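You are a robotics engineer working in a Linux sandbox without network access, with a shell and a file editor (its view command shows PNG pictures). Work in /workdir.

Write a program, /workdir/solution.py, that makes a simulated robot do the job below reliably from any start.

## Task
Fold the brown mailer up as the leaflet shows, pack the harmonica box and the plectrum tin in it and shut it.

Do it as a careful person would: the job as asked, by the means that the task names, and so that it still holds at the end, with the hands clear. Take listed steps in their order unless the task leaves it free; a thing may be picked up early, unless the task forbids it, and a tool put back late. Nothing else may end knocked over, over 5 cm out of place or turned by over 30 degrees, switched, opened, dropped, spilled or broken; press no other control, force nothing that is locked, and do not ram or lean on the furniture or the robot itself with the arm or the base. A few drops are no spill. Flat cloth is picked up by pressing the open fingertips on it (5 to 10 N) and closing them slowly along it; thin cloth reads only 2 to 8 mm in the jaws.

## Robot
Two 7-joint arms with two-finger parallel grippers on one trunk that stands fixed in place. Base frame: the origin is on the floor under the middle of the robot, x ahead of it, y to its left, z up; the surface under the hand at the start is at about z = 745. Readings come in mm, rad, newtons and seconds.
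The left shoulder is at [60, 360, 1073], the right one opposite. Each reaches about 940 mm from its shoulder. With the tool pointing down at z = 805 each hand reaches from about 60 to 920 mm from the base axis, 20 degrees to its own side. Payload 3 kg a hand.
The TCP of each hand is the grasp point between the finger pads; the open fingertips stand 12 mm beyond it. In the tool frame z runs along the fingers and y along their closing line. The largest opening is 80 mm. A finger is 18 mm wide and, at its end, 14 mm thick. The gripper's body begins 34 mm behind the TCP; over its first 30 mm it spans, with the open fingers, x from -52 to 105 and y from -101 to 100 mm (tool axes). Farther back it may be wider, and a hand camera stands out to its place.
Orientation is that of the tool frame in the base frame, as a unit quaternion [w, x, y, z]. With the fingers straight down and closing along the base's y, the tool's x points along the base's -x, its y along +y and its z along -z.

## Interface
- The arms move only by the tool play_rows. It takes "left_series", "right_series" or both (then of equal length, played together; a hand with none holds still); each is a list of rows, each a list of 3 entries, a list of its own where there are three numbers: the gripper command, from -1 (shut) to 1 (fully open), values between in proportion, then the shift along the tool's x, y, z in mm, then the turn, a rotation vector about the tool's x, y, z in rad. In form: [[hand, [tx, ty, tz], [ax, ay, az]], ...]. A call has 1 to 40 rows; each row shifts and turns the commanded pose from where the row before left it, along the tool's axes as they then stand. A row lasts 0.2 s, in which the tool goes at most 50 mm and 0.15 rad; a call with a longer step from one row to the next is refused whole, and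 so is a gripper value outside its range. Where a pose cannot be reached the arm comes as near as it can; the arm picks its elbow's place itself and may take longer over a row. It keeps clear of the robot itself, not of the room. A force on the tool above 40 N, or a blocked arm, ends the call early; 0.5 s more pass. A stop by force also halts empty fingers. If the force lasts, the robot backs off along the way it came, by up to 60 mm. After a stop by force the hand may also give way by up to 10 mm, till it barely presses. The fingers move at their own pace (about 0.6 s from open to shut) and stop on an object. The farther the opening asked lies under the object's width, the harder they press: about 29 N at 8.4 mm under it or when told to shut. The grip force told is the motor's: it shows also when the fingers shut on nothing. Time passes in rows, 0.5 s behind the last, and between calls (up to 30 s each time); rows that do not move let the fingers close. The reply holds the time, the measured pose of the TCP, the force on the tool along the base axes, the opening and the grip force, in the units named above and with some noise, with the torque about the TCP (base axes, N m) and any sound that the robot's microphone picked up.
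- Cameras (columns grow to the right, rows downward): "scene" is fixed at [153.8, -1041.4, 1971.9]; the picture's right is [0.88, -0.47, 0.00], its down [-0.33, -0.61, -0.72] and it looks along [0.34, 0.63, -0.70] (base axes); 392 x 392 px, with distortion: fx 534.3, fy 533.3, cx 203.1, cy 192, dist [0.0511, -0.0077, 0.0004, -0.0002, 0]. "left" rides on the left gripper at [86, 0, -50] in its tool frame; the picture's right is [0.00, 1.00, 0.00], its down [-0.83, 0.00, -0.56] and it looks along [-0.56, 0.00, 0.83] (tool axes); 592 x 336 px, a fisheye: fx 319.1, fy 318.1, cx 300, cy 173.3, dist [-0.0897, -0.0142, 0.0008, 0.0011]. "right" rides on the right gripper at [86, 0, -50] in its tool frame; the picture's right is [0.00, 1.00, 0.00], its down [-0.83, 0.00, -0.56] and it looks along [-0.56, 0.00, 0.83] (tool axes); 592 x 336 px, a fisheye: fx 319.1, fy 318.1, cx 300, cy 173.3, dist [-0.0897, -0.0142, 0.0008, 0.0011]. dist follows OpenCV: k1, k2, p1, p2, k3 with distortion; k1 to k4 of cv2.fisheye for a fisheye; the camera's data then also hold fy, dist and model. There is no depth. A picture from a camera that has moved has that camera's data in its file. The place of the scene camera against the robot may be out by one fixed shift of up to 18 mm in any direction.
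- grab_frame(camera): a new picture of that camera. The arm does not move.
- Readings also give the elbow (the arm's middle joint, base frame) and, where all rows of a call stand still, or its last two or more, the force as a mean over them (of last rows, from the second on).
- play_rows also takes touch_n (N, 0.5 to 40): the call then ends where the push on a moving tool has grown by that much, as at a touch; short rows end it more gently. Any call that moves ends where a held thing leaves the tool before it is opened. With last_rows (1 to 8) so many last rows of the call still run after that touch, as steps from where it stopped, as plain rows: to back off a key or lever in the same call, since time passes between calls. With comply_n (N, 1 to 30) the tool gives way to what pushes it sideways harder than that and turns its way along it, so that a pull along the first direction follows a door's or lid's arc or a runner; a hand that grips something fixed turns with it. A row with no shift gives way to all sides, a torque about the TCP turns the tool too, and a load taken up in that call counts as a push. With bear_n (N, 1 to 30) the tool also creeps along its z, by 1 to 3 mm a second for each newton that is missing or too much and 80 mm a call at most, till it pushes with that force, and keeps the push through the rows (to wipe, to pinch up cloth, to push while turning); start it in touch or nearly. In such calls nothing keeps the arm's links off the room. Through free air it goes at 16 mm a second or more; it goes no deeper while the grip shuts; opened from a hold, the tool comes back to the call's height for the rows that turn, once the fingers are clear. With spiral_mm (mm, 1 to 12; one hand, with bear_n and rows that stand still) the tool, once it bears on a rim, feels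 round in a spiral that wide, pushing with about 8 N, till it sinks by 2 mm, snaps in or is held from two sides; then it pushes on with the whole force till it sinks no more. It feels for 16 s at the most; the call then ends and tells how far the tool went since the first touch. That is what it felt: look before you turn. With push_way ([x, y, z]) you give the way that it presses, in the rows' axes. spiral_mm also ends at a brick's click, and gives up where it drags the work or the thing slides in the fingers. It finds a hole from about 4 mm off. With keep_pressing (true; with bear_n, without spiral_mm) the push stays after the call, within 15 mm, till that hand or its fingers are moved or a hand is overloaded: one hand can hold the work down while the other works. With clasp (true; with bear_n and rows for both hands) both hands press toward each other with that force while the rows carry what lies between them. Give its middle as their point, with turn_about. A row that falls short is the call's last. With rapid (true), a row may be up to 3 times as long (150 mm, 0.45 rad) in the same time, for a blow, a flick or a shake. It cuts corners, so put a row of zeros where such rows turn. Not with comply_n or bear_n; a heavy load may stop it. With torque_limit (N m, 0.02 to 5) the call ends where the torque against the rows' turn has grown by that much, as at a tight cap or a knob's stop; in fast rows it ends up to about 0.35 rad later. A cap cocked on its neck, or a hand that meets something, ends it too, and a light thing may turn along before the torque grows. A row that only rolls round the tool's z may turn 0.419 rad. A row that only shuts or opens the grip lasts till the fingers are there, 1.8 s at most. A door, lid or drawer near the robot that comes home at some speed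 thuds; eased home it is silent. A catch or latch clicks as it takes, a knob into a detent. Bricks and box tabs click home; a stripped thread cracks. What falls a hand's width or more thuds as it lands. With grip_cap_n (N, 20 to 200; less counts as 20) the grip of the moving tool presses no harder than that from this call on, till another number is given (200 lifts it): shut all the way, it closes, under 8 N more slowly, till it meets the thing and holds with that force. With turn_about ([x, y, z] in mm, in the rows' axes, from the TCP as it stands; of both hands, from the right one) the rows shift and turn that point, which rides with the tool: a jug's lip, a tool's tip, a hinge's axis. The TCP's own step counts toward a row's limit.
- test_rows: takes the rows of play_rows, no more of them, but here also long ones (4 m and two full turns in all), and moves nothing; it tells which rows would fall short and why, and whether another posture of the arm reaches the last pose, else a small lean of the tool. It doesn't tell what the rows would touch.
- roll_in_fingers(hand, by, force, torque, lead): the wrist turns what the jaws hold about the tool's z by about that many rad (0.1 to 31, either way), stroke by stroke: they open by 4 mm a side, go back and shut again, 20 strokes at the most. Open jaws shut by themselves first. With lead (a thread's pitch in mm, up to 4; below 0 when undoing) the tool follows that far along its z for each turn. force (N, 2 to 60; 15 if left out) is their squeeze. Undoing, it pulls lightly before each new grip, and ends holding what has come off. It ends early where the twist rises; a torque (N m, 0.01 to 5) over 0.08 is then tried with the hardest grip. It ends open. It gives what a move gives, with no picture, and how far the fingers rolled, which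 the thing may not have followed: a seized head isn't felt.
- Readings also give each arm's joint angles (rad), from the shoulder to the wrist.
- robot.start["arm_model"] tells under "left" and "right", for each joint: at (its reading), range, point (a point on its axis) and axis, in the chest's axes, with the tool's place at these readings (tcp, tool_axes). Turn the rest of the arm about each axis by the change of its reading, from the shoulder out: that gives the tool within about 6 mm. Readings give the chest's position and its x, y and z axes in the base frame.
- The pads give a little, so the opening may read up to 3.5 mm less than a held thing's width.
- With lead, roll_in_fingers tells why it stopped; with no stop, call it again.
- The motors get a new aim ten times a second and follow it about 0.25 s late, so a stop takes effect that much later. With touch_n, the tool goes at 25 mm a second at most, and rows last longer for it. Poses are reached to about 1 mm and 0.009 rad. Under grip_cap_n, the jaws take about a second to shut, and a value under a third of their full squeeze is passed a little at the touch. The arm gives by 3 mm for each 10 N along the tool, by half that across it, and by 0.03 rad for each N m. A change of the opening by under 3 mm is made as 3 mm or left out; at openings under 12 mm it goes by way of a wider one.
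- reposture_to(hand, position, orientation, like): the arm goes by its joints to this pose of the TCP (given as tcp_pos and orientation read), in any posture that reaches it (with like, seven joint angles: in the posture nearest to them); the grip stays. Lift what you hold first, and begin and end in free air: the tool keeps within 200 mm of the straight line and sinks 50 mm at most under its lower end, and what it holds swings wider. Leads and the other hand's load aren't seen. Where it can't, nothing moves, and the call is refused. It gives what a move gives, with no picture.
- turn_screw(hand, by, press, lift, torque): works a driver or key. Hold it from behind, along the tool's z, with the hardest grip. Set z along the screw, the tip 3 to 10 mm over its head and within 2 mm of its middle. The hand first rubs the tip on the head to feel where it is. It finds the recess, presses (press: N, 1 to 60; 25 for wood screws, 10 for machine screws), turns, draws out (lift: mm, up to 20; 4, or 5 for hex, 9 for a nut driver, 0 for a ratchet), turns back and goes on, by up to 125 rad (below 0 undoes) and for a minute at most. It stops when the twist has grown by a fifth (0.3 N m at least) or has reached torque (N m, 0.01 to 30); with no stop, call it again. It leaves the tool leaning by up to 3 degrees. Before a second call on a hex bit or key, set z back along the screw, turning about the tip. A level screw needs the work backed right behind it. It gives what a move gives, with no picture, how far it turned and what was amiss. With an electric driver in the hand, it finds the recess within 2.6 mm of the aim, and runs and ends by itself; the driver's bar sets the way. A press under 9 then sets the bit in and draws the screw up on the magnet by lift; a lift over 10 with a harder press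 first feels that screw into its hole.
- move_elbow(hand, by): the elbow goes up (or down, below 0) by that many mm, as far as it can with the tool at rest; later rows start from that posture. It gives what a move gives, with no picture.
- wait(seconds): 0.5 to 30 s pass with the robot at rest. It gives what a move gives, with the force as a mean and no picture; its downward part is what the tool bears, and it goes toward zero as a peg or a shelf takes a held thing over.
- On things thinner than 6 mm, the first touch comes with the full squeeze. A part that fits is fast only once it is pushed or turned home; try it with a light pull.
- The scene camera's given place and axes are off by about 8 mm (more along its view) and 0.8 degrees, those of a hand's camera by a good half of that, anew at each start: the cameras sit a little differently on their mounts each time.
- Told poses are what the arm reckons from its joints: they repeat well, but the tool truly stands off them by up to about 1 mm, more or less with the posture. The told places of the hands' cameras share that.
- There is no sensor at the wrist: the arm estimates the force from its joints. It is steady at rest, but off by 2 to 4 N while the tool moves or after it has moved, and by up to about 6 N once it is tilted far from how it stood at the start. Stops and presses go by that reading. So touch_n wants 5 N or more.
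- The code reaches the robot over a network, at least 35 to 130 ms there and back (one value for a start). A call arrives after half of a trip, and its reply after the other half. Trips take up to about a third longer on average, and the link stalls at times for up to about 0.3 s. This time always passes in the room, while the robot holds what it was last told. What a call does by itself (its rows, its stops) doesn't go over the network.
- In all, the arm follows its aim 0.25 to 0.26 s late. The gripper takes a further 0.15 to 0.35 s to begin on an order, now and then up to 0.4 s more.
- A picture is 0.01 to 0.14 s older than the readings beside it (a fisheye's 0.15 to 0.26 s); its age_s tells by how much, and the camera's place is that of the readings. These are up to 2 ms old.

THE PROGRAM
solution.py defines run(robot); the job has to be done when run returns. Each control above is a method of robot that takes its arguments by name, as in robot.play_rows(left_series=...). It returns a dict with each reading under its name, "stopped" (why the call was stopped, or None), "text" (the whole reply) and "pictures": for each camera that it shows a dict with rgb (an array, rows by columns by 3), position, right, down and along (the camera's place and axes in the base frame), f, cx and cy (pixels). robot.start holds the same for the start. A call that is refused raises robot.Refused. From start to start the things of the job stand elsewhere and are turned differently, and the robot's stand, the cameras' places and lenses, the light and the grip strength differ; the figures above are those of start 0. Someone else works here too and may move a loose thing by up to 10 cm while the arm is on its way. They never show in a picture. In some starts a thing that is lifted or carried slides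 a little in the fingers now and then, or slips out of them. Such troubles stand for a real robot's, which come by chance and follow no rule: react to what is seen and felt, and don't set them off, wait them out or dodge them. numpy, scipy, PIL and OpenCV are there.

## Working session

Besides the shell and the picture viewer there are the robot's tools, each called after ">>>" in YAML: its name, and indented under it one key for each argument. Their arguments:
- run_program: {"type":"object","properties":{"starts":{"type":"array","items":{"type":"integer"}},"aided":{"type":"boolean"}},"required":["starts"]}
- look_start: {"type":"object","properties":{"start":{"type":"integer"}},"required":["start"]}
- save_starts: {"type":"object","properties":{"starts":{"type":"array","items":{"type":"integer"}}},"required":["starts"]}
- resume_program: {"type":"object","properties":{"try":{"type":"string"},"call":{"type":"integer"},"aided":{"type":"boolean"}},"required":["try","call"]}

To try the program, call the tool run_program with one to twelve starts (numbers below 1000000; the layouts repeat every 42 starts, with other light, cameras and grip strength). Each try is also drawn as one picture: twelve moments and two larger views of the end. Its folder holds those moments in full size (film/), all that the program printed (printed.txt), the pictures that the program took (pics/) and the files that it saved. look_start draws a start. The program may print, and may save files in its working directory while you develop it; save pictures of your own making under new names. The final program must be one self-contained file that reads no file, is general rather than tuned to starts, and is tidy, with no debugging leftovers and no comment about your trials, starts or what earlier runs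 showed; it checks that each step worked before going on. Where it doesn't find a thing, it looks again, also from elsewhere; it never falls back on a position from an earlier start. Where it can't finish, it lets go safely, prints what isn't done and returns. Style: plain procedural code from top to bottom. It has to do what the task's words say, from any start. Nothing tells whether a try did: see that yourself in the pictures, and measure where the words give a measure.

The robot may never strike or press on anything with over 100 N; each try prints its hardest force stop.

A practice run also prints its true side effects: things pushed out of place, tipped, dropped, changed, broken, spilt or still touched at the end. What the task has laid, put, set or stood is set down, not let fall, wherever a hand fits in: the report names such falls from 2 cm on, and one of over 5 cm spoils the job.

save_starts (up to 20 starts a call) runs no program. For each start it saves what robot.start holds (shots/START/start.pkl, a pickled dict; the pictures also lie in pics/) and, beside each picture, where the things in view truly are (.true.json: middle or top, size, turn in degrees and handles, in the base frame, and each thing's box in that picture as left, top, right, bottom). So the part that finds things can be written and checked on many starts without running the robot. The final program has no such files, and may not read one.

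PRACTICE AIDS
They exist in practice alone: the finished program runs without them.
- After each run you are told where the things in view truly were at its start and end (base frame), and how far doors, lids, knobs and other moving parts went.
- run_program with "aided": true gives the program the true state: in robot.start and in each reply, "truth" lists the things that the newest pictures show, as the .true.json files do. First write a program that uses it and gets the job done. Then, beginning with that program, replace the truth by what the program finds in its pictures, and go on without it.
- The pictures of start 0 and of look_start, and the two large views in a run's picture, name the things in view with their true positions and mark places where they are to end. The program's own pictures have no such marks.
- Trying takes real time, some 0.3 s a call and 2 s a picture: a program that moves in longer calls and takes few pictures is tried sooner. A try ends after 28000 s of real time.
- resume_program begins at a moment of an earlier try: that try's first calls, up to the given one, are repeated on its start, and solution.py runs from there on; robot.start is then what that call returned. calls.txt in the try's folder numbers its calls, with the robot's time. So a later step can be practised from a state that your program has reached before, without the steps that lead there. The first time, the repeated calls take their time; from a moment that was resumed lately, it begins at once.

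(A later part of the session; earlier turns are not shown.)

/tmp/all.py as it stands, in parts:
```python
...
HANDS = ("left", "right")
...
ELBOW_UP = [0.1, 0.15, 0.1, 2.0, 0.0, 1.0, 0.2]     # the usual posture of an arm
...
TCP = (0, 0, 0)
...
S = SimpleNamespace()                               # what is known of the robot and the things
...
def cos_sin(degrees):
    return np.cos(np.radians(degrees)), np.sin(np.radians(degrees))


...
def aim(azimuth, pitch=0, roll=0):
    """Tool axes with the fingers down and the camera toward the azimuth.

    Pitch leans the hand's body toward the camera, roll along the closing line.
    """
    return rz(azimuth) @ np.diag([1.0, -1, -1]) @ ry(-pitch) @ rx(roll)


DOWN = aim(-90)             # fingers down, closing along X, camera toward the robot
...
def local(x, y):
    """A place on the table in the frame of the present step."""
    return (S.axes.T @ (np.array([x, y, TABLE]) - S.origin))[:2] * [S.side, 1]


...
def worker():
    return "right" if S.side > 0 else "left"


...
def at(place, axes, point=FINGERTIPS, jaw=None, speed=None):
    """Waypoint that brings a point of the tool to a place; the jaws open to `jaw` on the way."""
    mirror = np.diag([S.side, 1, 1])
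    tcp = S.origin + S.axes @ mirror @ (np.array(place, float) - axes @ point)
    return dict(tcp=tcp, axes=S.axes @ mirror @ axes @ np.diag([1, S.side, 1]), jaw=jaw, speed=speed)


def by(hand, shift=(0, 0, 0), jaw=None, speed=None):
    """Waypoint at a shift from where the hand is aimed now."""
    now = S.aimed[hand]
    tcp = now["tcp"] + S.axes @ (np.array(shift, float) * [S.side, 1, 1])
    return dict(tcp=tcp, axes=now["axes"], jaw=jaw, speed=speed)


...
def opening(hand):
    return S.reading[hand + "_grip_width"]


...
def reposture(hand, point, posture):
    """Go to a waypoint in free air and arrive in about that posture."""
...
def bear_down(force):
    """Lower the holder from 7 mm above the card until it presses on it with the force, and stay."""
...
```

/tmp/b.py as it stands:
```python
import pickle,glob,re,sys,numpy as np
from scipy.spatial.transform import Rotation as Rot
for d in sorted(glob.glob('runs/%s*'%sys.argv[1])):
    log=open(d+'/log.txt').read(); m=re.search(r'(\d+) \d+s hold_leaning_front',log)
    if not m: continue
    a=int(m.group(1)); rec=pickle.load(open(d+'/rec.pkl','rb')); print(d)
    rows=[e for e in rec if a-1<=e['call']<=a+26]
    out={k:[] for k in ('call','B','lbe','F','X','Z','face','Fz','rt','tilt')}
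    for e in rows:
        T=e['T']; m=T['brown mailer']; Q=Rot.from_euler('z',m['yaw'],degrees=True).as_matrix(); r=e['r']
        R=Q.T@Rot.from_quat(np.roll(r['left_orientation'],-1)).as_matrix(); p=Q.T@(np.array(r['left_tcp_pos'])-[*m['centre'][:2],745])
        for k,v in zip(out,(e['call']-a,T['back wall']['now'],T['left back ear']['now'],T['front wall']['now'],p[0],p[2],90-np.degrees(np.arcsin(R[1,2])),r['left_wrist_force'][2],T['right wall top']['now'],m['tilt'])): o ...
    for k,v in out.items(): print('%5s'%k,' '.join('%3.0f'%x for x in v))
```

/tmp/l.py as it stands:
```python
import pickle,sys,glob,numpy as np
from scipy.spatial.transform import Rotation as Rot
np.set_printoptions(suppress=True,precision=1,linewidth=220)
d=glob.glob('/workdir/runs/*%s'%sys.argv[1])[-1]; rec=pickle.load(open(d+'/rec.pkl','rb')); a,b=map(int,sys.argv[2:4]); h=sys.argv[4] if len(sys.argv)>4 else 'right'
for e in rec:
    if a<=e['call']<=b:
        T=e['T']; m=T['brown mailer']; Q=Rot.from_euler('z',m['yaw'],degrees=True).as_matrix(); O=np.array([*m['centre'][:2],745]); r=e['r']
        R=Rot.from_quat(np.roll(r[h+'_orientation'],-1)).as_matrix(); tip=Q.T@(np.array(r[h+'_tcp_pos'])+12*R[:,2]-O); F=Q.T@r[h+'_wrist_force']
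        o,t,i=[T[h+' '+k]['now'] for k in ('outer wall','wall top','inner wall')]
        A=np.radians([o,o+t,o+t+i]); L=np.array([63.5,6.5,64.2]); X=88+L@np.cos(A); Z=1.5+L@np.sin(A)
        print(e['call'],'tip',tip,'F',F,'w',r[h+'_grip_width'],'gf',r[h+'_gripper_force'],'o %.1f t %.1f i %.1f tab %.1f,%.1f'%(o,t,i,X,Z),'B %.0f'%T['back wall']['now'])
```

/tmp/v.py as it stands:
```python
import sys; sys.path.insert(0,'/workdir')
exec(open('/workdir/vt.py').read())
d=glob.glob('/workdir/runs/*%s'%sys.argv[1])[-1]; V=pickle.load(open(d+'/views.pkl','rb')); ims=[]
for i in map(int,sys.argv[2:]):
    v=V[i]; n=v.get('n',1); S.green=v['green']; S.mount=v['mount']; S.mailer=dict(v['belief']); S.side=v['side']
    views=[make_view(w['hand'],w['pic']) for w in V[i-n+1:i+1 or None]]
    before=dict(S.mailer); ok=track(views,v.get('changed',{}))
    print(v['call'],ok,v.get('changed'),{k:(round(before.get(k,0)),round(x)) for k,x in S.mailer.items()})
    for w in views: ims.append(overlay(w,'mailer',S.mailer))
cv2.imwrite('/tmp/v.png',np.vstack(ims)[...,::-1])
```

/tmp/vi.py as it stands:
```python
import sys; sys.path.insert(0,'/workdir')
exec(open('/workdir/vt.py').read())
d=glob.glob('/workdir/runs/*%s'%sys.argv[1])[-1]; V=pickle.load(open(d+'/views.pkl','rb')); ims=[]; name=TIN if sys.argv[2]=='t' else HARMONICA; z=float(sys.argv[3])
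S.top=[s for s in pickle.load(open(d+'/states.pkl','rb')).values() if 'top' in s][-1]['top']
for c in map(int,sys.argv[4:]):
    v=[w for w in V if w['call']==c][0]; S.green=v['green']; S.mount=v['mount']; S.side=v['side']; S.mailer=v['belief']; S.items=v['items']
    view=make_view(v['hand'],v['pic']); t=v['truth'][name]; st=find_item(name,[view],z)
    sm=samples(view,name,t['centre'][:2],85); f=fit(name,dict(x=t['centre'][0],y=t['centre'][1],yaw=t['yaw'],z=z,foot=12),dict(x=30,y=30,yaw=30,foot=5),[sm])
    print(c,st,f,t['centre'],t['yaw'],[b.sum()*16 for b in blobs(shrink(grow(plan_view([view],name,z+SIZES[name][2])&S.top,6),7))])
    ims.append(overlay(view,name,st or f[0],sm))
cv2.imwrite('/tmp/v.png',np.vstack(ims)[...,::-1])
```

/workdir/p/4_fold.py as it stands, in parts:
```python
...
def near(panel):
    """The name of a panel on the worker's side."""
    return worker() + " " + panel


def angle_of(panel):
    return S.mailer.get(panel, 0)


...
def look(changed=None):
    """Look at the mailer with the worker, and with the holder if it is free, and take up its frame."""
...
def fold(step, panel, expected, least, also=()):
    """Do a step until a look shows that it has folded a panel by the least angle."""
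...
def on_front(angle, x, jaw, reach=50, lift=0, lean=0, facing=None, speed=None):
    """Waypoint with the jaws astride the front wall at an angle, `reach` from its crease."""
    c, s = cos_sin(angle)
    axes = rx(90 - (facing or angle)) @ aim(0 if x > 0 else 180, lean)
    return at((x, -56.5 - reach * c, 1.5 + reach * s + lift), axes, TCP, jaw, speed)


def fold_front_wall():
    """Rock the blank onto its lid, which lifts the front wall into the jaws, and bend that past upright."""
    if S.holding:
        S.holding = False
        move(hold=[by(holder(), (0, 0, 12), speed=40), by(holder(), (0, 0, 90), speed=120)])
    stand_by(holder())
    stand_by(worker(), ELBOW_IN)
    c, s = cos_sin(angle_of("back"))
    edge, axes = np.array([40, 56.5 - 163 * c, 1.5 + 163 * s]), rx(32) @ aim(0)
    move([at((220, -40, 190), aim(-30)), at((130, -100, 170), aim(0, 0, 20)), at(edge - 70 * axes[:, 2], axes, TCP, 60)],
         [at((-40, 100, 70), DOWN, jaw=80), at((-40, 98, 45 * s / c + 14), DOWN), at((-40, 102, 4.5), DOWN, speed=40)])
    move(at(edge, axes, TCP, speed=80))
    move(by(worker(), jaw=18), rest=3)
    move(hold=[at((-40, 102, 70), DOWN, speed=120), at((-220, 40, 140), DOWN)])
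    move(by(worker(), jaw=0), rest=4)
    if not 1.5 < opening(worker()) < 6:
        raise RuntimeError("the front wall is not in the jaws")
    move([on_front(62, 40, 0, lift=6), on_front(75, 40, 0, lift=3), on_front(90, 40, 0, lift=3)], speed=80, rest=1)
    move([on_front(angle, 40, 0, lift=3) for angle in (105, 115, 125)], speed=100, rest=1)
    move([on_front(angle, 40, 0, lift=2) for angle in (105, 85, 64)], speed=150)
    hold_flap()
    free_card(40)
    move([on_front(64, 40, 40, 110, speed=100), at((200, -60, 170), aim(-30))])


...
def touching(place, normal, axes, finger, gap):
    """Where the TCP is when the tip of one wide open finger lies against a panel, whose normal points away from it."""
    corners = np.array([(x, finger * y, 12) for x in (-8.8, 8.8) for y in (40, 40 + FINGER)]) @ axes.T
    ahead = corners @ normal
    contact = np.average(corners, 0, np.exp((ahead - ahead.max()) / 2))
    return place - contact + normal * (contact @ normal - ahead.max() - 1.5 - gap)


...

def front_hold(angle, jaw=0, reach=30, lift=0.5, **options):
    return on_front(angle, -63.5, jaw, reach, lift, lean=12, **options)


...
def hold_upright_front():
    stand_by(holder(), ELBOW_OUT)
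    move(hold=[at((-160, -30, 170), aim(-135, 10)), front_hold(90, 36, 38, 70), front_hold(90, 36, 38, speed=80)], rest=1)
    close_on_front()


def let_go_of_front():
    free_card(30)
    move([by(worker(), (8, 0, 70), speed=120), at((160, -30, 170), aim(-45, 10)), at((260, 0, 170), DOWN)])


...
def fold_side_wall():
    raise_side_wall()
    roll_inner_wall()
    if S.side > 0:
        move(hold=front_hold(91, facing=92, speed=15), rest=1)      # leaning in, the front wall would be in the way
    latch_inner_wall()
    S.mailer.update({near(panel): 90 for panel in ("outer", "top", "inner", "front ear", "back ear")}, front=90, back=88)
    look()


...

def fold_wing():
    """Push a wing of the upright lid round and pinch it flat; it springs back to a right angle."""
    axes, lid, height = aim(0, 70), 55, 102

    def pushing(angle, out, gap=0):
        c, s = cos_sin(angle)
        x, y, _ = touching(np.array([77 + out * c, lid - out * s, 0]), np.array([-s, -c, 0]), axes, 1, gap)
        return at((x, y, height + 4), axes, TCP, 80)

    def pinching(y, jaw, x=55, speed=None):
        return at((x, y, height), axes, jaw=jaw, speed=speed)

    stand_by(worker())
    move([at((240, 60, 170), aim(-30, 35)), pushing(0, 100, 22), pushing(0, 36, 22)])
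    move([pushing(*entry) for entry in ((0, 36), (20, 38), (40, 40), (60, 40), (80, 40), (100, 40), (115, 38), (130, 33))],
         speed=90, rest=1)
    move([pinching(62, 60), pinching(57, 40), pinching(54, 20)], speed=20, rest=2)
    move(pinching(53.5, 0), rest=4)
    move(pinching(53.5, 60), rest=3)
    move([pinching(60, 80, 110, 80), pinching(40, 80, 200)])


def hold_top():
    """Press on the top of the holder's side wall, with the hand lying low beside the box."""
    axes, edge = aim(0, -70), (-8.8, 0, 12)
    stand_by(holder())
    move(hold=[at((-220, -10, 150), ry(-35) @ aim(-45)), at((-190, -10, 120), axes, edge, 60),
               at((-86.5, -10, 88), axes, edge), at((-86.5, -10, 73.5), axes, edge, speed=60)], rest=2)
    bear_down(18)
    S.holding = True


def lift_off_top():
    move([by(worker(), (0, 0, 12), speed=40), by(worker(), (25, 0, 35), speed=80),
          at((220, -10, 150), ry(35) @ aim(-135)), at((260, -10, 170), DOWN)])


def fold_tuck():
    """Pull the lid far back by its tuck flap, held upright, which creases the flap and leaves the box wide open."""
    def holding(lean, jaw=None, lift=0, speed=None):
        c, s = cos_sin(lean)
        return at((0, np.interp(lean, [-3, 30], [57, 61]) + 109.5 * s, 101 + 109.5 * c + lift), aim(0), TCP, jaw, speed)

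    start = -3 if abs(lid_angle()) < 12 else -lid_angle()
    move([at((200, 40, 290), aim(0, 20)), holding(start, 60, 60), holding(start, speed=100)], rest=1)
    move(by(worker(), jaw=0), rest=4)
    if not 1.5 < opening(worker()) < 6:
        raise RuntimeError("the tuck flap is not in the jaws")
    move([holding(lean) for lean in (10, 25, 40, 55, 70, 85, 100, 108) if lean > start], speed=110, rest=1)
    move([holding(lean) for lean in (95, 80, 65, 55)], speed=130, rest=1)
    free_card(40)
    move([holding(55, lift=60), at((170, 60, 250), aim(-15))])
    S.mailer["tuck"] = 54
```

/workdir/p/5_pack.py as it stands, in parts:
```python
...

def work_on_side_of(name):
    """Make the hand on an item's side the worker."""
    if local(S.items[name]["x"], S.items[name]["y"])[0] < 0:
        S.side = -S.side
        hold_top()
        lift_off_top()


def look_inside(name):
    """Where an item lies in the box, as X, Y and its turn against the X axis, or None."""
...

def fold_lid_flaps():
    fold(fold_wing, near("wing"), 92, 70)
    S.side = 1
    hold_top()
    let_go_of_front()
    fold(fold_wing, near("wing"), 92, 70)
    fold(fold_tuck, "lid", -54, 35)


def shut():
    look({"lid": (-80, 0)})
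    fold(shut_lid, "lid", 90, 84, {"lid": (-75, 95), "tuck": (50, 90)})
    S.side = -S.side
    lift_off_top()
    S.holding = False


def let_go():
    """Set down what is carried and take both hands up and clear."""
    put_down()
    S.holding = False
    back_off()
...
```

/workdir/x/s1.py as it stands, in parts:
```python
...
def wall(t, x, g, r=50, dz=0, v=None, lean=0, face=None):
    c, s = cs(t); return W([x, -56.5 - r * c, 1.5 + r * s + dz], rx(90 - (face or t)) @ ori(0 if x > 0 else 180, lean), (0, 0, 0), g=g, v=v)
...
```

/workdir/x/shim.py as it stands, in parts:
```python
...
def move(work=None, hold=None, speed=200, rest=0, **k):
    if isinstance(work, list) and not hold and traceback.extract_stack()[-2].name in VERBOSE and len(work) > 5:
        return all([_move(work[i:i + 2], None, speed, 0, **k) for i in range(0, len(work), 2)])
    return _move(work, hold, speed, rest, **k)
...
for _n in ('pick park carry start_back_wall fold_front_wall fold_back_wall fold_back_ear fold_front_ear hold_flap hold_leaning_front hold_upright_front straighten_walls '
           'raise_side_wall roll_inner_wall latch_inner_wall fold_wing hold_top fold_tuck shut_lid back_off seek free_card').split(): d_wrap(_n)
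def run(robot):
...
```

```bash
cd /workdir; python3 - <<'E'
import re
f='p/4_fold.py'; s=open(f).read()
old=s[s.index('    move(by(worker(), jaw=0), rest=4)\n    if not 1.5 < opening(worker()) < 6:\n        raise RuntimeError("the front wall is not in the jaws")'):s.index('    move([on_front(angle, 40, 0, lift=2) for angle in (105, 85, 64)]')]
new='''    move(by(worker(), jaw=0), rest=4)
    if not 1.5 < opening(worker()) < 17:
        raise RuntimeError("the front wall is not in the jaws")
    move([on_front(62, 40, 0, lift=6), on_front(75, 40, 0, lift=3), on_front(90, 40, 0, lift=3)], speed=80, rest=1)
    if opening(worker()) > 4.5:                         # the wall lies aslant in the jaws; eased, it lets them shut
        move([on_front(angle, 40, 0, lift=3) for angle in (75, 62)], speed=100, rest=3)
    move([on_front(angle, 40, 0, lift=3) for angle in (75, 90, 105, 115, 125) if angle > 90 or opening(worker()) < 0], speed=100, rest=1)
'''
new='''    move(by(worker(), jaw=0), rest=4)
    if not 1.5 < opening(worker()) < 17:
        raise RuntimeError("the front wall is not in the jaws")
    move([on_front(62, 40, 0, lift=6), on_front(75, 40, 0, lift=3), on_front(90, 40, 0, lift=3)], speed=80, rest=1)
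    if opening(worker()) > 4.5:                         # the wall lies aslant in the jaws; eased, it lets them shut
        move([on_front(angle, 40, 0, lift=3) for angle in (75, 60)], speed=100, rest=3)
        move([on_front(angle, 40, 0, lift=3) for angle in (75, 90)], speed=100)
    move([on_front(angle, 40, 0, lift=3) for angle in (105, 115, 125)], speed=100, rest=1)
'''
s=s.replace(old,new)
s=s.replace('''def front_hold(angle, jaw=0, reach=30, lift=0.5, **options):
    return on_front(angle, -63.5, jaw, reach, lift, lean=12, **options)''','''def front_hold(angle, jaw=0, reach=30, lift=0.5, **options):
    return on_front(angle, -66.5 if S.side > 0 else -63.5, jaw, reach, lift, lean=12, **options)''')
s=s.replace("front_hold(91, facing=92, speed=15), rest=1)      #","front_hold(91, facing=92.4, speed=15), rest=1)    #")
a=s.index('def fold_wing():'); b=s.index('def hold_top():')
s=s[:a]+'''WING_AXES = aim(0, 70)


def behind_wing(angle, out, gap=0):
    """Waypoint with a finger on the outer face of a wing of the upright lid."""
    c, s = cos_sin(angle)
    x, y, _ = touching(np.array([77 + out * c, 55 - out * s, 0]), np.array([-s, -c, 0]), WING_AXES, 1, gap)
    return at((x, y, 106), WING_AXES, TCP, 80)


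def astride_lid(y, jaw, x=55, speed=None):
    return at((x, y, 102), WING_AXES, jaw=jaw, speed=speed)


def pinch_wing():
    """Push a wing round and pinch it flat on the lid."""
    reposture(worker(), at((320, -10, 190), DOWN), ELBOW_UP)
    move([at((250, 60, 170), aim(-30, 35)), behind_wing(0, 100, 22), behind_wing(0, 36, 22)])
    move([behind_wing(*entry) for entry in ((0, 36), (20, 38), (40, 40), (60, 40), (80, 40), (100, 40), (115, 38), (130, 33))],
         speed=90, rest=1)
    move([astride_lid(62, 60), astride_lid(57, 40), astride_lid(54, 20)], speed=20, rest=2)
    move(astride_lid(53.5, 0), rest=4)


def leave_wing():
    """Let go of the pinched wing, which springs back to a right angle."""
    move(astride_lid(53.5, 60), rest=3)
    move([astride_lid(60, 80, 110, 80), astride_lid(40, 80, 200)])
    S.mailer[near("wing")] = 92


def fold_wing():
    pinch_wing()
    leave_wing()


'''+s[b:]
s=s.replace("at((-86.5, -10, 88), axes, edge), at((-86.5, -10, 73.5), axes, edge, speed=60)], rest=2)\n    bear_down(18)","at((-87, -10, 88), axes, edge), at((-87, -10, 73.5), axes, edge, speed=60)], rest=2)\n    bear_down(20)")
s=s.replace('''def fold_tuck():''','''def change_sides():
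    """Make the holder the worker; the other hand takes over on its own side wall."""
    S.side = -S.side
    hold_top()
    lift_off_top()


def fold_tuck():''')
open(f,'w').write(s)
f='p/5_pack.py'; s=open(f).read()
s=s.replace('''def work_on_side_of(name):
    """Make the hand on an item's side the worker."""
    if local(S.items[name]["x"], S.items[name]["y"])[0] < 0:
        S.side = -S.side
        hold_top()
        lift_off_top()


''','')
s=s.replace('''        work_on_side_of(name)
''','''        if local(S.items[name]["x"], S.items[name]["y"])[0] < 0:
            change_sides()
''')
a=s.index('def fold_lid_flaps():'); b=s.index('def shut():')
s=s[:a]+'''def fold_lid_flaps():
    """While one hand folds a wing, the other holds the box by its front wall or by the pinched lid."""
    pinch_wing()
    S.side = 1
    let_go_of_front()
    pinch_wing()
    S.side = -1
    leave_wing()
    S.side = 1
    hold_top()
    leave_wing()
    look({hand + " wing": (0, 115) for hand in HANDS})
    for hand in HANDS:
        if angle_of(hand + " wing") < 70:
            if hand != worker():
                change_sides()
            fold(fold_wing, near("wing"), 92, 70)
    fold(fold_tuck, "lid", -54, 35)


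'''+s[b:]
open(f,'w').write(s)
f='x/shim.py'; s=open(f).read()
s=s.replace("latch_inner_wall fold_wing hold_top","latch_inner_wall pinch_wing leave_wing let_go_of_front hold_top")
open(f,'w').write(s)
E
cat p/2_sight.py | sed -n 150,299p; python3 dry.py 0 1 5 39 2>&1 | cut -c1-900
```

```text
    hulls = np.zeros(mask.shape, np.uint8)
    for outline in cv2.findContours(grow(mask, 2).astype(np.uint8), cv2.RETR_EXTERNAL, cv2.CHAIN_APPROX_SIMPLE)[0]:
        cv2.fillConvexPoly(hulls, cv2.convexHull(outline), 1)
    return shrink(hulls > 0, 2)


def blobs(mask):
    """The connected parts of a mask, largest first."""
    count, labels, stats, _ = cv2.connectedComponentsWithStats(mask.astype(np.uint8))
    return [labels == 1 + i for i in np.argsort(-stats[1:count, cv2.CC_STAT_AREA])[:4]]


def samples(view, name, centre, reach):
    """Rays near a place that meet the thing (+1), its outline (0) or the ground about it (-1)."""
    colour = np.array(COLOURS[name][0])
    score = view["chroma"] @ colour / (colour @ colour) - 0.55
    thing = shrink(view["masks"][name], 1)
    ground = shrink(view["masks"]["table"] | view["masks"]["mailer"] & (name in SIZES), 1)
    border = grow(thing, 4) & grow(ground, 4)
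    outline = []
    for down, right in ((0, 1), (1, 0)):
        after = np.roll(score, (-down, -right), (0, 1))
        rows, columns = np.nonzero(border & (score * after < 0))
        part = score[rows, columns] / (score - after)[rows, columns]
        outline.append(np.column_stack([columns + right * part, rows + down * part]))
    eye, axes = camera(view)
    toward = (np.array([*centre, TABLE + 10]) - eye) @ axes
    groups = []
    for pixels, most in ((np.argwhere(thing)[:, ::-1], 150), (np.vstack(outline), 450), (np.argwhere(ground)[:, ::-1], 300)):
        rays = rays_of(view, pixels)
        rays = rays[np.linalg.norm(np.cross(rays, toward), axis=1) < reach]
        groups.append(np.random.default_rng(0).permutation(rays)[:most])
    return view, np.vstack(groups), np.repeat([1, 0, -1], [len(rays) for rays in groups])


def misfits(faces, sampled, mounts=None):
    """By how many pixels each sample disagrees with the silhouette of the faces."""
    errors = []
    for view, rays, labels in sampled:
        eye, axes = camera(view, mounts[view["hand"]] if mounts else None)
        edges = (faces - eye) @ axes
        normals = np.cross(edges[:, :, 0], edges[:, :, 1])
        inward = np.where(np.sum(normals[:, 0] * edges.mean((1, 2)), 1) < 0, -1, 1)
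        normals *= inward[:, None, None] / np.linalg.norm(normals, axis=2, keepdims=True)
        outside = -(normals @ rays.T).min(1).max(0) * view["f"]
        errors.append(np.where(labels == 0, outside, np.maximum(labels * outside, 0)))
    return np.concatenate(errors)


def badness(errors, scale):
    return np.mean(errors ** 2 / (errors ** 2 + scale ** 2))


def solve(errors_at, start, spread, scales):
    """Robust least squares from coarse to fine, drawn toward the start by its spread."""
    values, prior = start.copy(), np.diag(1 / spread ** 2)
    for scale in scales:
        errors = errors_at(values)
        slopes = np.array([errors_at(values + step) - errors for step in 0.05 * np.eye(len(values))]) / 0.05
        weighted = slopes / (2 * scale * (1 + (errors / scale) ** 2)) ** 2
        values -= np.linalg.solve(weighted @ slopes.T + prior, weighted @ errors + prior @ (values - start))
    return values


def fit(name, guess, spread, sampled, coarse=15):
    """The state near a guess that suits the samples best, and the share of its outline that they miss."""
    def errors_at(values):
        return misfits(faces_of(name, {**guess, **dict(zip(spread, values))}), sampled)

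    values = solve(errors_at, np.array([guess.get(key, 0) for key in spread], float),
                   np.array(list(spread.values()), float), np.geomspace(coarse, 1.2, 12))
    errors, labels = errors_at(values), np.concatenate([labels for _, _, labels in sampled])
    wrong = np.sum(np.abs(errors[labels >= 0]) > 3) + np.sum(errors[labels < 0] > 3)
    return {**guess, **dict(zip(spread, values))}, wrong / max(np.sum(labels >= 0), 1) + (np.sum(labels == 0) < 25)


def best_fit(name, guesses, spread, sampled):
    """Fit from the likeliest of many guesses."""
    ranked = sorted(guesses, key=lambda guess: badness(misfits(faces_of(name, guess), sampled), 12))
    return min((fit(name, guess, spread, sampled) for guess in ranked[:6]), key=lambda result: result[1])


def find_item(name, views, z=0):
    """The state of the tin or the harmonica box, or None if the views do not show it."""
    length, width, height = SIZES[name]
    found = []
    for blob in blobs(shrink(grow(plan_view(views, name, z + height) & S.top, 6), 7)):
        x, y = GRID[blob].mean(0)
        if 0.15 < blob.sum() * CELL ** 2 / (length * width) < 2.5:
            guesses = [dict(x=x, y=y, z=z, yaw=yaw, foot=12) for yaw in range(0, 180, 30)]
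            sampled = [samples(view, name, (x, y), 85) for view in views]
            found.append(best_fit(name, guesses, dict(x=30, y=30, yaw=30, foot=5), sampled))
    state, missed = min(found, key=lambda result: result[1], default=(None, 1))
    return state if missed < 0.4 else None


def find_blank(views):
    """The state of the flat blank, or None if the views do not show it."""
    for blob in blobs(shrink(plan_view(views, "mailer", 3), 2))[:1]:
        middle = GRID[blob].mean(0)
        guesses = []
        for yaw in range(-180, 180, 10):
            x, y = middle - rz(yaw)[:2, 1] * 55
            guesses.append(dict(x=x, y=y, yaw=yaw))
        sampled = [samples(view, "mailer", middle, 270) for view in views]
        state, missed = best_fit("mailer", guesses, dict(x=40, y=40, yaw=15), sampled)
        if missed < 0.6:
            return state
    return None


def calibrate(views, blank):
    """Work out how each camera sits on its hand from views of the blank taken from different sides."""
    sampled = [samples(view, "mailer", (blank["x"], blank["y"]), 300) for view in views]

    def errors_at(values):
        return misfits(faces_of("mailer", dict(zip(("x", "y", "yaw"), values))), sampled,
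                       dict(left=values[3:9], right=values[9:]))

    values = solve(errors_at, np.r_[blank["x"], blank["y"], blank["yaw"], np.zeros(12)],
                   np.r_[20, 20, 5, [4, 4, 4, 0.5, 0.5, 0.5] * 2], np.geomspace(10, 0.8, 14))
    S.mount = dict(left=values[3:9], right=values[9:])
    return dict(zip(("x", "y", "yaw"), values))


def track(views, changed):
    """Bring the mailer's state up to date. `changed` gives the range of each angle that is in doubt."""
    spread = {**dict.fromkeys(list(PANELS)[1:], 4), **dict.fromkeys(changed, 12), "x": 8, "y": 8, "yaw": 3}
    sampled = [samples(view, "mailer", (S.mailer["x"], S.mailer["y"]), 330) for view in views]

    def refined(state):
        for coarse in (8, 3):
            for key, (low, high) in changed.items():
                options = [{**state, key: angle} for angle in np.arange(low, high + 1, 5.0)]
                state = min(options, key=lambda option: badness(misfits(faces_of("mailer", option), sampled), 6)
                            + 4e-5 * abs(option[key] - S.mailer.get(key, 0)))
            state, missed = fit("mailer", state, spread, sampled, coarse)
        return state, missed

    state, missed = refined(S.mailer)
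    if missed > 0.2:
        shifts = range(-100, 101, 25)
        guesses = [{**S.mailer, "x": S.mailer["x"] + x, "y": S.mailer["y"] + y, "yaw": S.mailer["yaw"] + yaw}
                   for x in shifts for y in shifts for yaw in (-15, 0, 15)]
        moved, _ = best_fit("mailer", guesses, dict(x=30, y=30, yaw=15), sampled)
        state, missed = min((state, missed), refined(moved), key=lambda result: result[1])
    if missed < 0.3:
        S.mailer = state
    return missed < 0.3

## 0 430.0 325.0 [np.float64(520.0), np.float64(0.0), -90]
  park plectrum tin {'x': np.int64(688), 'y': np.int64(-304), 'yaw': -90}
  push [595.   0. -90.] (-1, 1)
  push [508.   0. -90.] (1, 1)
The mailer is folded, packed and shut.
  439s roll_inner_wall:1193 hands=5.53@11; roll_inner_wall:1196 hands=5.35@0
## 1 330 375 [np.int64(480), np.int64(0), -90]
  park plectrum tin {'x': np.int64(648), 'y': np.int64(-288), 'yaw': -90}
  push [408.  -0. -90.] (1, 1)
The mailer is folded, packed and shut.
  432s roll_inner_wall:1193 hands=5.53@11; roll_inner_wall:1196 hands=5.35@0
## 5 330 425 [np.int64(480), np.int64(45), -90]
  park plectrum tin {'x': np.int64(648), 'y': np.int64(-244), 'yaw': -90}
  push [495.  45. -90.] (-1, 1)
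  push [408.  45. -90.] (1, 1)
The mailer is folded, packed and shut.
  440s roll_inner_wall:1193 hands=5.53@11; roll_inner_wall:1196 hands=5.35@0
## 39 280.0 325.0 [456, np.float64(0.0), -90]
  park plectrum tin {'x': np.int64(624), 'y': np.int64(-292), 'yaw': -90}
  push [358.   0. -90.] (1, 1)
The mailer is folded, packed and shut.
  433s roll_inner_wall:1193 hands=5.53@11; roll_inner_wall:1196 hands=5.35@0
```

```bash
cd /workdir; python3 - <<'E'
f='p/4_fold.py'; s=open(f).read()
s=s.replace('''def front_hold(angle, jaw=0, reach=30, lift=0.5, **options):
    return on_front(angle, -66.5 if S.side > 0 else -63.5, jaw, reach, lift, lean=12, **options)''','''def front_hold(angle, jaw=0, reach=30, lift=0.5, x=-66.5, **options):
    return on_front(angle, x, jaw, reach, lift, lean=12, **options)''')
s=s.replace('''    move(hold=[at((-160, -30, 170), aim(-135, 10)), front_hold(90, 36, 38, 70), front_hold(90, 36, 38, speed=80)], rest=1)''','''    move(hold=[at((-160, -30, 170), aim(-135, 10)), front_hold(90, 36, 38, 70, x=-63.5),
               front_hold(90, 36, 38, x=-63.5, speed=80)], rest=1)''')
open(f,'w').write(s)
E
for s in 424 448; do sed -n '/#### step 5/,$p' runs/057_start$s/log.txt | cut -c1-220; done; cat p/3_layout.py
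```

```text
#### step 5 pack_tin from call 239
      item plec -3.3,0.0,-0.8 true [647.0, -317.0, 754.0] 0
245 543s pick plec |l F4,3,15 e1,1,6 |r w50.2
   !! call 246 ['stopped in row 6 (right hand): the held thing left the tool; the commanded pose is now the measured one']
249 550s carry |l F3,0,18 e1,1,6
      item plec None true [601.0, -285.0, 754.0] 0
      item plec 9.9,3.2,0.3 true [601.0, -285.0, 754.0] 0
      item plec 1.2,-0.4,0.2 true [601.0, -285.0, 754.0] 0
260 567s pick plec |l F4,0,18 e1,1,6 |r w50.2
261 571s carry |l F4,0,18 e1,1,6 |r w50.2
262 573s carry |l F4,0,18 e1,1,6 |r w50.2
      item plec -1.9,0.0,0.1 true [481.0, 2.0, 757.0] 0
      item plec -2.5,1.0,0.7 true [511.0, 2.0, 757.0] 0
#### step 6 pack_harmonica from call 271
276 599s hold_top- |l F4,1,17 e1,1,6 |r F2,3,17 e1,2,6
      item harm -1.0,0.5,-0.1 true [704.0, 269.0, 756.0] 0
283 614s pick- harm |l w32.9 |r F0,3,18 e1,2,6
284 618s carry- |l w32.9 |r F1,2,18 e1,2,6
285 621s carry- |l w32.9 |r F0,3,17 e1,2,6
      item harm 0.1,-0.1,0.3 true [463.0, 4.0, 759.0] 0
#### step 7 shut from call 289
      seen ok 0.11 1.8,-1.0,0.6 L -54/-57
296 646s shut_lid- |r F0,2,16 e0,2,6 > L=90 T=90
      seen ok 0.12 2.0,-0.3,0.7 L 88/90; T 87/90
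DONE
300 653s end > F=89 B=91 L=90 T=90 lfe=90 lbe=90 lw=94 lo=90 lt=94 li=85 rfe=90 rbe=90 rw=96 ro=90 rt=87 ri=92 [array([-1., 29., 12.]), array([ -2., -18.,  14.])]
#### step 5 pack_tin from call 245
      item plec 1.9,0.3,0.2 true [784.0, -327.0, 754.0] 0
251 569s pick plec |l F-2,1,18 e0,2,6 |r w50.4
252 574s carry |l F-2,1,19 e0,2,6 |r w50.4
253 576s carry |l F-2,1,19 e0,2,6 |r w50.4
      item plec -0.5,0.2,-0.2 true [489.0, -2.0, 757.0] 0
      item plec -0.7,1.0,0.3 true [518.0, -2.0, 757.0] 0
#### step 6 pack_harmonica from call 262
266 601s hold_top- |l F-1,1,17 e0,1,6 |r F3,3,21 e0,2,7 > L=-57
      item harm 1.4,-0.2,-0.1 true [776.0, 258.0, 756.0] 0
273 616s pick- harm |l w32.8 |r F2,2,21 e0,2,7
   !! call 274 ['stopped in row 6 (left hand): the held thing left the tool; the commanded pose is now the measured one']
277 624s carry- |r F3,3,24 e-1,1,7
      item harm None true [729.0, 249.0, 756.0] 0
      item harm -6.1,6.2,0.2 true [729.0, 249.0, 756.0] 0
      item harm 1.4,0.2,-0.3 true [729.0, 249.0, 756.0] 0
288 640s pick- harm |l w32.8 |r F3,3,24 e0,2,7
289 645s carry- |l w32.8 |r F3,2,24 e0,2,7
290 647s carry- |l w32.8 |r F3,2,24 e0,2,7
      item harm 1.4,-1.0,-0.6 true [472.0, 0.0, 759.0] 0
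#### step 7 shut from call 294
      seen ok 0.10 0.4,0.2,0.8 L -55/-57
301 675s shut_lid- |r F3,2,25 e0,2,6 > F=89 L=90 T=90
      seen ok 0.14 0.2,0.6,-0.3 L 90/90; T 90/90
DONE
305 682s end > F=89 B=91 L=90 T=90 lfe=90 lbe=90 lw=94 lo=90 lt=88 li=91 rfe=90 rbe=90 rw=93 ro=90 rt=87 ri=92 [array([ 2., 29., 12.]), array([ -0., -17.,  14.])]
# ---------------------------------------------------------------- the table and what lies on it

# Where the hands and the blank pass low over the table during the work (X, X, Y, Y).
WORK_ZONES = ((-335, 335, -150, 130), (-375, 375, -45, 45), (-150, 150, 0, 295), (0, 235, 0, 260))
OVERHANG = 78               # the floor's middle lies this far from the table's edge when the front wall overhangs
NEAREST = 460               # nearer to the robot, the arms are too cramped to fold
SHOULDER = (60, 360)
REACH = 790                 # from the shoulder, with the fingers down
EDGE_BLUR = 3               # by this much the table's colour ends short of its edge
CORNER = (137.5, 58)        # the corner between an ear and a side wall


def cover(polygons):
    """The cells of the grid under convex polygons, given by points in the base frame."""
    mask = np.zeros(GRID.shape[:2], np.uint8)
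    for points in polygons:
        cells = (np.reshape(points, (-1, np.shape(points)[-1]))[:, :2] - GRID[0, 0]) / CELL
        cv2.fillConvexPoly(mask, cv2.convexHull(np.round(cells[:, ::-1]).astype(np.int32)), 1)
    return mask > 0


def placed(state, points):
    """Points of a thing's own frame in the base frame."""
    return np.array(points, float) @ rz(state["yaw"])[:2, :2].T + [state["x"], state["y"]]


def zones(state):
    return cover(placed(state, rectangle(*zone)) for zone in WORK_ZONES)


def footprint(name):
    return cover(faces_of(name, S.mailer if name == "mailer" else S.items[name]))


def shoot_both(place, axes):
    point = at(place, axes, jaw=80)
    move(point, mirrored(point), rest=2)
    for hand in HANDS:
        settle(hand)
    return [shoot(hand) for hand in HANDS]


def update_items(views):
    for name in SIZES:
        state = find_item(name, views)
        if state:
            S.items[name] = state


def survey():
    """Find the blank and the items, map the table, and choose the place to work at."""
    views = []
    for x, y in ((500, 0), (560, 130), (560, -130)):
        set_frame(x, y, -90)
        views += shoot_both((170, -70, 370), aim(-100, -6)) + shoot_both((230, 60, 300), aim(5))
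        blank = find_blank(views)
        if blank:
            S.mailer = calibrate(views, blank)
            green = plan_view(views, "table", 0)
            S.top = cover([GRID[green & blobs(shrink(green | footprint("mailer"), 1))[0]]])
            update_items(views)
            if len(S.items) == len(SIZES):
                break
    else:
        raise RuntimeError("the mailer, the tin or the harmonica box is not to be seen")
    strip = np.stack(np.meshgrid(np.arange(200, 600), np.arange(-250, 251, 10), indexing="ij"), -1)
    on_table = plan_view(views[2:4], "table", 0, strip)
    S.edge = np.percentile(strip[on_table.argmax(0), 0, 0][on_table.any(0)], 30) - EDGE_BLUR
    loose = grow(footprint("mailer"), 3) | grow(footprint(TIN) | footprint(HARMONICA), 9)
    S.clutter = grow(shrink(shrink(S.top, 2) & ~green & ~loose, 1), 1)

    def drawback(place):
        off_table = cover([placed(place, rectangle(-300, 300, 0, 130))]) & ~S.top
        return ((grow(zones(place), 2) & S.clutter).sum() + off_table.sum() / 5
                + abs(place["y"]) / 20 + abs(place["x"] - 480) / 20)

    S.place = min((dict(x=max(S.edge + depth, NEAREST), y=y, yaw=-90)
                   for depth in range(90, 171, 10) for y in range(-120, 121, 10)), key=drawback)


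def look_at_blank():
    """Look at the flat blank and the items with both hands."""
    for x, y, height in ((S.mailer["x"], S.mailer["y"], 300), (520, 0, 380)):
        set_frame(np.clip(x, 440, 600), np.clip(y, -120, 120), -90)
        point = at((190, -30, height), aim(-30))
        reposture(worker(), point, ELBOW_UP)
        reposture(holder(), mirrored(point), ELBOW_UP)
        views = shoot_both((190, -30, height), aim(-30))
        update_items(views)
        blank = find_blank(views)
        if blank:
            S.mailer = blank
            return
    raise RuntimeError("the flat mailer is not to be seen")


# ---------------------------------------------------------------- picking up and setting down

def side_of(state):
    return 1 if state["y"] < S.place["y"] else -1


def in_reach(state, side):
    return np.hypot(state["x"] - SHOULDER[0], state["y"] + side * SHOULDER[1]) < REACH


def cramped(name):
    """Whether the item lies too far away for an upright hand, or too near a big thing."""
    item = S.items[name]
    body = cover([placed(item, rectangle(-29, 29, -101, 101))])
    return not in_reach(item, side_of(item)) or (body & grow(shrink(S.clutter, 10), 10)).any()


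def over_item(state, height, lean=0, **options):
    """Waypoint above an item with the jaws across it. A leaning hand takes it by its near end."""
    azimuth = wrap((state["yaw"] - S.yaw) * S.side + 80, 180) - 80
    x, y = local(state["x"], state["y"]) + 1.5 * lean * np.array(cos_sin(azimuth))
    return at((x, y, height), aim(azimuth, lean), **options)


def has_item(name):
    return 15 < opening(worker()) < SIZES[name][1] + 8


def seek(name):
    """Look for an item from high above with the worker, at one place after another."""
    for x, y in ((260, 40), (200, 180), (150, -60)):
        move(at((x, y, 330), aim(-50), jaw=80), rest=2)
        state = find_item(name, [shoot(worker())])
        if state:
            return state
    raise RuntimeError("the %s is not to be seen" % name)


def pick(name, height, lean=0):
    """Take an item with the worker's fingertips at a height, after a last look from right above it."""
    hand = worker()
    for _ in range(6):
        was = S.items[name]
        move(over_item(was, 130, lean, jaw=80), rest=2)
        settle(hand)
        state = S.items[name] = find_item(name, [shoot(hand)]) or seek(name)
        if np.hypot(state["x"] - was["x"], state["y"] - was["y"]) > 20:
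            continue
        move([over_item(state, 90, lean), over_item(state, 36, lean)], rest=1)
        if move(over_item(state, height, lean), speed=25, touch_n=8, may_stop=True):
            move(by(hand, jaw=0), rest=6, may_stop=True)
            if has_item(name):
                S.carried = name
                return
        move(by(hand, jaw=80), rest=3)
        move(by(hand, (0, 0, 90)))
    raise RuntimeError("the %s cannot be picked up" % name)


def carry(path, speed=150):
    """Move the carried item. Returns whether it is still in the hand."""
    arrived = move(path, speed=speed, rest=1, may_stop=True)
    if not arrived:
        move(by(worker()), rest=4, may_stop=True)
    if has_item(S.carried):
        return arrived or move(path[-1], speed=speed, rest=1)
    S.carried = None
    move(by(worker(), (0, 0, 60), jaw=80))
    return False


def release(gap):
    move(by(worker(), jaw=min(80, opening(worker()) + gap)), rest=4)
    S.carried = None


def put_down():
    """Set down whatever is carried, right where the hand is."""
    if S.carried:
        move(by(worker(), (0, 0, TABLE + 19 - measured(worker())["tcp"][2])), speed=25, touch_n=6, may_stop=True)
        release(6)


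def parking_spot(name, avoid, side):
    """The free spot on one side of the work place that lies nearest to the item, or None."""
    length, width, _ = SIZES[name]
    item = S.items[name]
    taken = avoid | ~grow(S.top, 2) | footprint("mailer") | grow(footprint(TIN if name == HARMONICA else HARMONICA), 8)
    own = np.ones((int(width + 24) // CELL | 1, int(length + 24) // CELL | 1), np.uint8)
    hand = np.ones((170 // CELL | 1, 80 // CELL | 1), np.uint8)
    free = (cv2.dilate(taken.astype(np.uint8), own) | cv2.dilate(S.clutter.astype(np.uint8), own)
            | cv2.dilate(S.clutter.astype(np.uint8), hand)) == 0
    ahead, aside = np.moveaxis(GRID - [S.place["x"], S.place["y"]], -1, 0)
    free &= (ahead < 300) & (-side * aside > 200) & (-side * aside < 340)
    distance = np.linalg.norm(GRID - [item["x"], item["y"]], axis=2) + ahead
    return dict(zip("xy", GRID[free][distance[free].argmin()]), yaw=-90) if free.any() else None


def park(name, spot):
    """Carry an item low over the table to a spot and set it down there."""
    lean = 15 if cramped(name) else 0
    pick(name, 9, lean)
    if carry([by(worker(), (0, -2 * lean, 36)), over_item(spot, 45, lean), over_item(spot, 22, lean)]):
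        move(over_item(spot, 8, lean), speed=20, touch_n=6, may_stop=True)
        release(25)
        S.items[name] = spot
        move(by(worker(), (0, 0, 100)))


# ---------------------------------------------------------------- laying the blank straight

def between(start, end, part):
    return dict(x=start["x"] + part * (end["x"] - start["x"]), y=start["y"] + part * (end["y"] - start["y"]),
                yaw=start["yaw"] + part * wrap(end["yaw"] - start["yaw"]))


def swept(start, end):
    """The cells that the blank and the pushing fingers pass over."""
    states = [between(start, end, part) for part in np.linspace(0, 1, 9)]
    fingers = rectangle(-175, 175, -85, 85)
    return cover([*(placed(state, fingers) for state in states),
                  *(polygon for state in states for polygon in faces_of("mailer", state)[::2])])


def stroke_toward(start, goal):
    """As much of the way to the goal as two fingers in corners of the blank can push it at once.

    Returns the end state and, for the right and the left wall, whether the finger stands behind it
    (+1) or before it (-1).
    """
    turn = np.clip(wrap(goal["yaw"] - start["yaw"]), -50, 50)
    in_line = (24 - np.sign(turn) * start["yaw"]) % 180     # after this turn the arms would cross
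    if in_line > 10:
        turn = np.clip(turn, -in_line - 6, in_line + 6)
    axes = rz(start["yaw"] + turn / 2)[:2, :2]
    shift = axes.T @ [goal["x"] - start["x"], goal["y"] - start["y"]]
    swing = 150 * np.radians(abs(turn))
    if abs(turn) > 15 or abs(shift[1]) < swing and abs(shift[0]) < 1.3 * abs(turn):
        shift *= min(1, 1.3 * abs(turn) / (np.linalg.norm(shift) + 1e-9))
        corners = (-1, 1) if turn > 0 else (1, -1)
    elif shift[1] > abs(shift[0]):
        shift, corners = np.array([np.clip(shift[0], -shift[1] / 2, shift[1] / 2), max(shift[1], swing)]), (-1, -1)
    else:
        shift, corners = np.array([shift[0], min(shift[1], -swing)]), (1, 1)
    x, y = axes @ shift
    return dict(x=start["x"] + x, y=start["y"] + y, yaw=start["yaw"] + turn), corners


def plan_strokes(state):
    """The strokes that take the blank to the table's edge, with its front wall toward the robot."""
    goal = dict(S.place, x=S.edge + OVERHANG)
    turning = dict(S.place, x=S.edge + 165, y=np.clip(S.place["y"], -60, 60))
    strokes = []
    while len(strokes) < 8:
        turn = abs(wrap(goal["yaw"] - state["yaw"]))
        if turn < 2.5 and abs(state["x"] - goal["x"]) < 4 and abs(state["y"] - goal["y"]) < 15:
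            break
        end, corners = stroke_toward(state, turning if turn > 15 else goal)
        far = np.hypot(state["x"] - turning["x"], state["y"] - turning["y"]) > 25
        if turn > 15 and far and (grow(swept(state, end), 2) & S.clutter).any():
            end, corners = stroke_toward(state, dict(turning, yaw=state["yaw"]))
        strokes.append((state, end, corners))
        state = end
    return strokes


def push_blank(start, end, corners):
    """Set a shut hand on the table in each of two corners of the blank and push it along."""
    middle = between(start, end, 0.5)
    walls = sorted((1, -1), key=lambda wall: placed(middle, (wall * 150, corners[wall < 0] * 67))[1])
    axes = aim(180 - 90 * round(middle["yaw"] / 90))
    aside, along = CORNER + abs(axes @ (8.8, FINGER, 0))[:2]

    def fingers(state, gap, heights, speed=None):
        set_frame(state["x"], state["y"], state["yaw"])
        return [at((wall * (aside + max(gap - 1, 0)), corners[wall < 0] * (along + gap), height),
                   axes, jaw=0, speed=speed) for wall, height in zip(walls, heights)]

    def apart(state):
        """Raised hands, on their own sides of the table and not too near the shoulders."""
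        right, left = fingers(state, 8, (70, 70))
        spread = np.array([0, max(0, 300 - left["tcp"][1] + right["tcp"][1]) / 2, 0])
        return [dict(point, tcp=np.maximum(point["tcp"] + shift, [390, -np.inf, 0]))
                for point, shift in ((right, -spread), (left, spread))]

    def go(*pairs, **options):
        move([pair[0] for pair in pairs], [pair[1] for pair in pairs], **options)

    go(apart(start), fingers(start, 8, (35, 35)), fingers(start, 8, (7, 7), 80), rest=1)
    go(fingers(start, 8, (-1.5, -1.5), 6), rest=1, may_stop=True)
    heights = [max(measured(hand)["tcp"][2] - FINGERTIPS[2] - TABLE, -0.7) + 0.7 for hand in (worker(), holder())]
    if max(heights) < 2.5:
        parts = np.linspace(0, 1, 2 + int(abs(end["yaw"] - start["yaw"]) / 6))
        go(fingers(start, 8, heights, 20), fingers(start, 1, heights, 30),
           *[fingers(between(start, end, part), 0, heights, 70) for part in parts],
           fingers(end, 0.1, heights, 0.5), fingers(end, 7, (3, 3), 40))
        start = end
    go(fingers(start, 8, (40, 40)), apart(start))


def clear_the_way(strokes):
    """Set an item aside that lies where the work needs room. Returns whether there was one."""
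    needed = zones(S.place if strokes else dict(S.place, y=S.mailer["y"]))
    passed = [swept(start, end) for start, end, _ in strokes]
    ever, next_up = np.any([needed, *passed], 0), [*passed, needed][0]
    for name in SIZES:
        own = side_of(S.items[name])
        sides = (own, -own) if in_reach(S.items[name], -own) else (own,)
        for avoid, side in ((avoid, side) for avoid in (ever, next_up) for side in sides):
            in_the_way = (footprint(name) & avoid).any() or avoid is ever and cramped(name)
            spot = parking_spot(name, avoid, side) if in_the_way else None
            if spot:
                S.side = side
                move(hold=at((-430, -60, 300), aim(-150)))
                park(name, spot)
                stand_by(worker())
                return True
    return False


def lay_out():
    """Clear the items out of the way and push the blank to the table's edge."""
    for attempt in range(16):
        strokes = plan_strokes(S.mailer)
        try:
            if attempt < 10 and clear_the_way(strokes):
                S.side = 1
            elif strokes:
                push_blank(*strokes[0])
            else:
                set_frame(S.mailer["x"], S.mailer["y"], S.mailer["yaw"])
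                return
        except RuntimeError as trouble:
            print("Trouble while laying out: %s" % trouble)
            put_down()
            S.side = 1
            for hand in HANDS:
                move_hand(hand, by(hand, (0, 0, max(0, TABLE + 120 - S.aimed[hand]["tcp"][2]))), speed=80, may_stop=True)
        look_at_blank()
    raise RuntimeError("the blank cannot be laid straight")
```

```bash
cd /workdir; cp /tmp/b.py /tmp/l.py /tmp/v.py /tmp/vi.py /tmp/reg.py x/ 2>/dev/null; ./mk && python3 -c "import ast;ast.parse(open('solution.py').read())"
```

```text
(no output)
```

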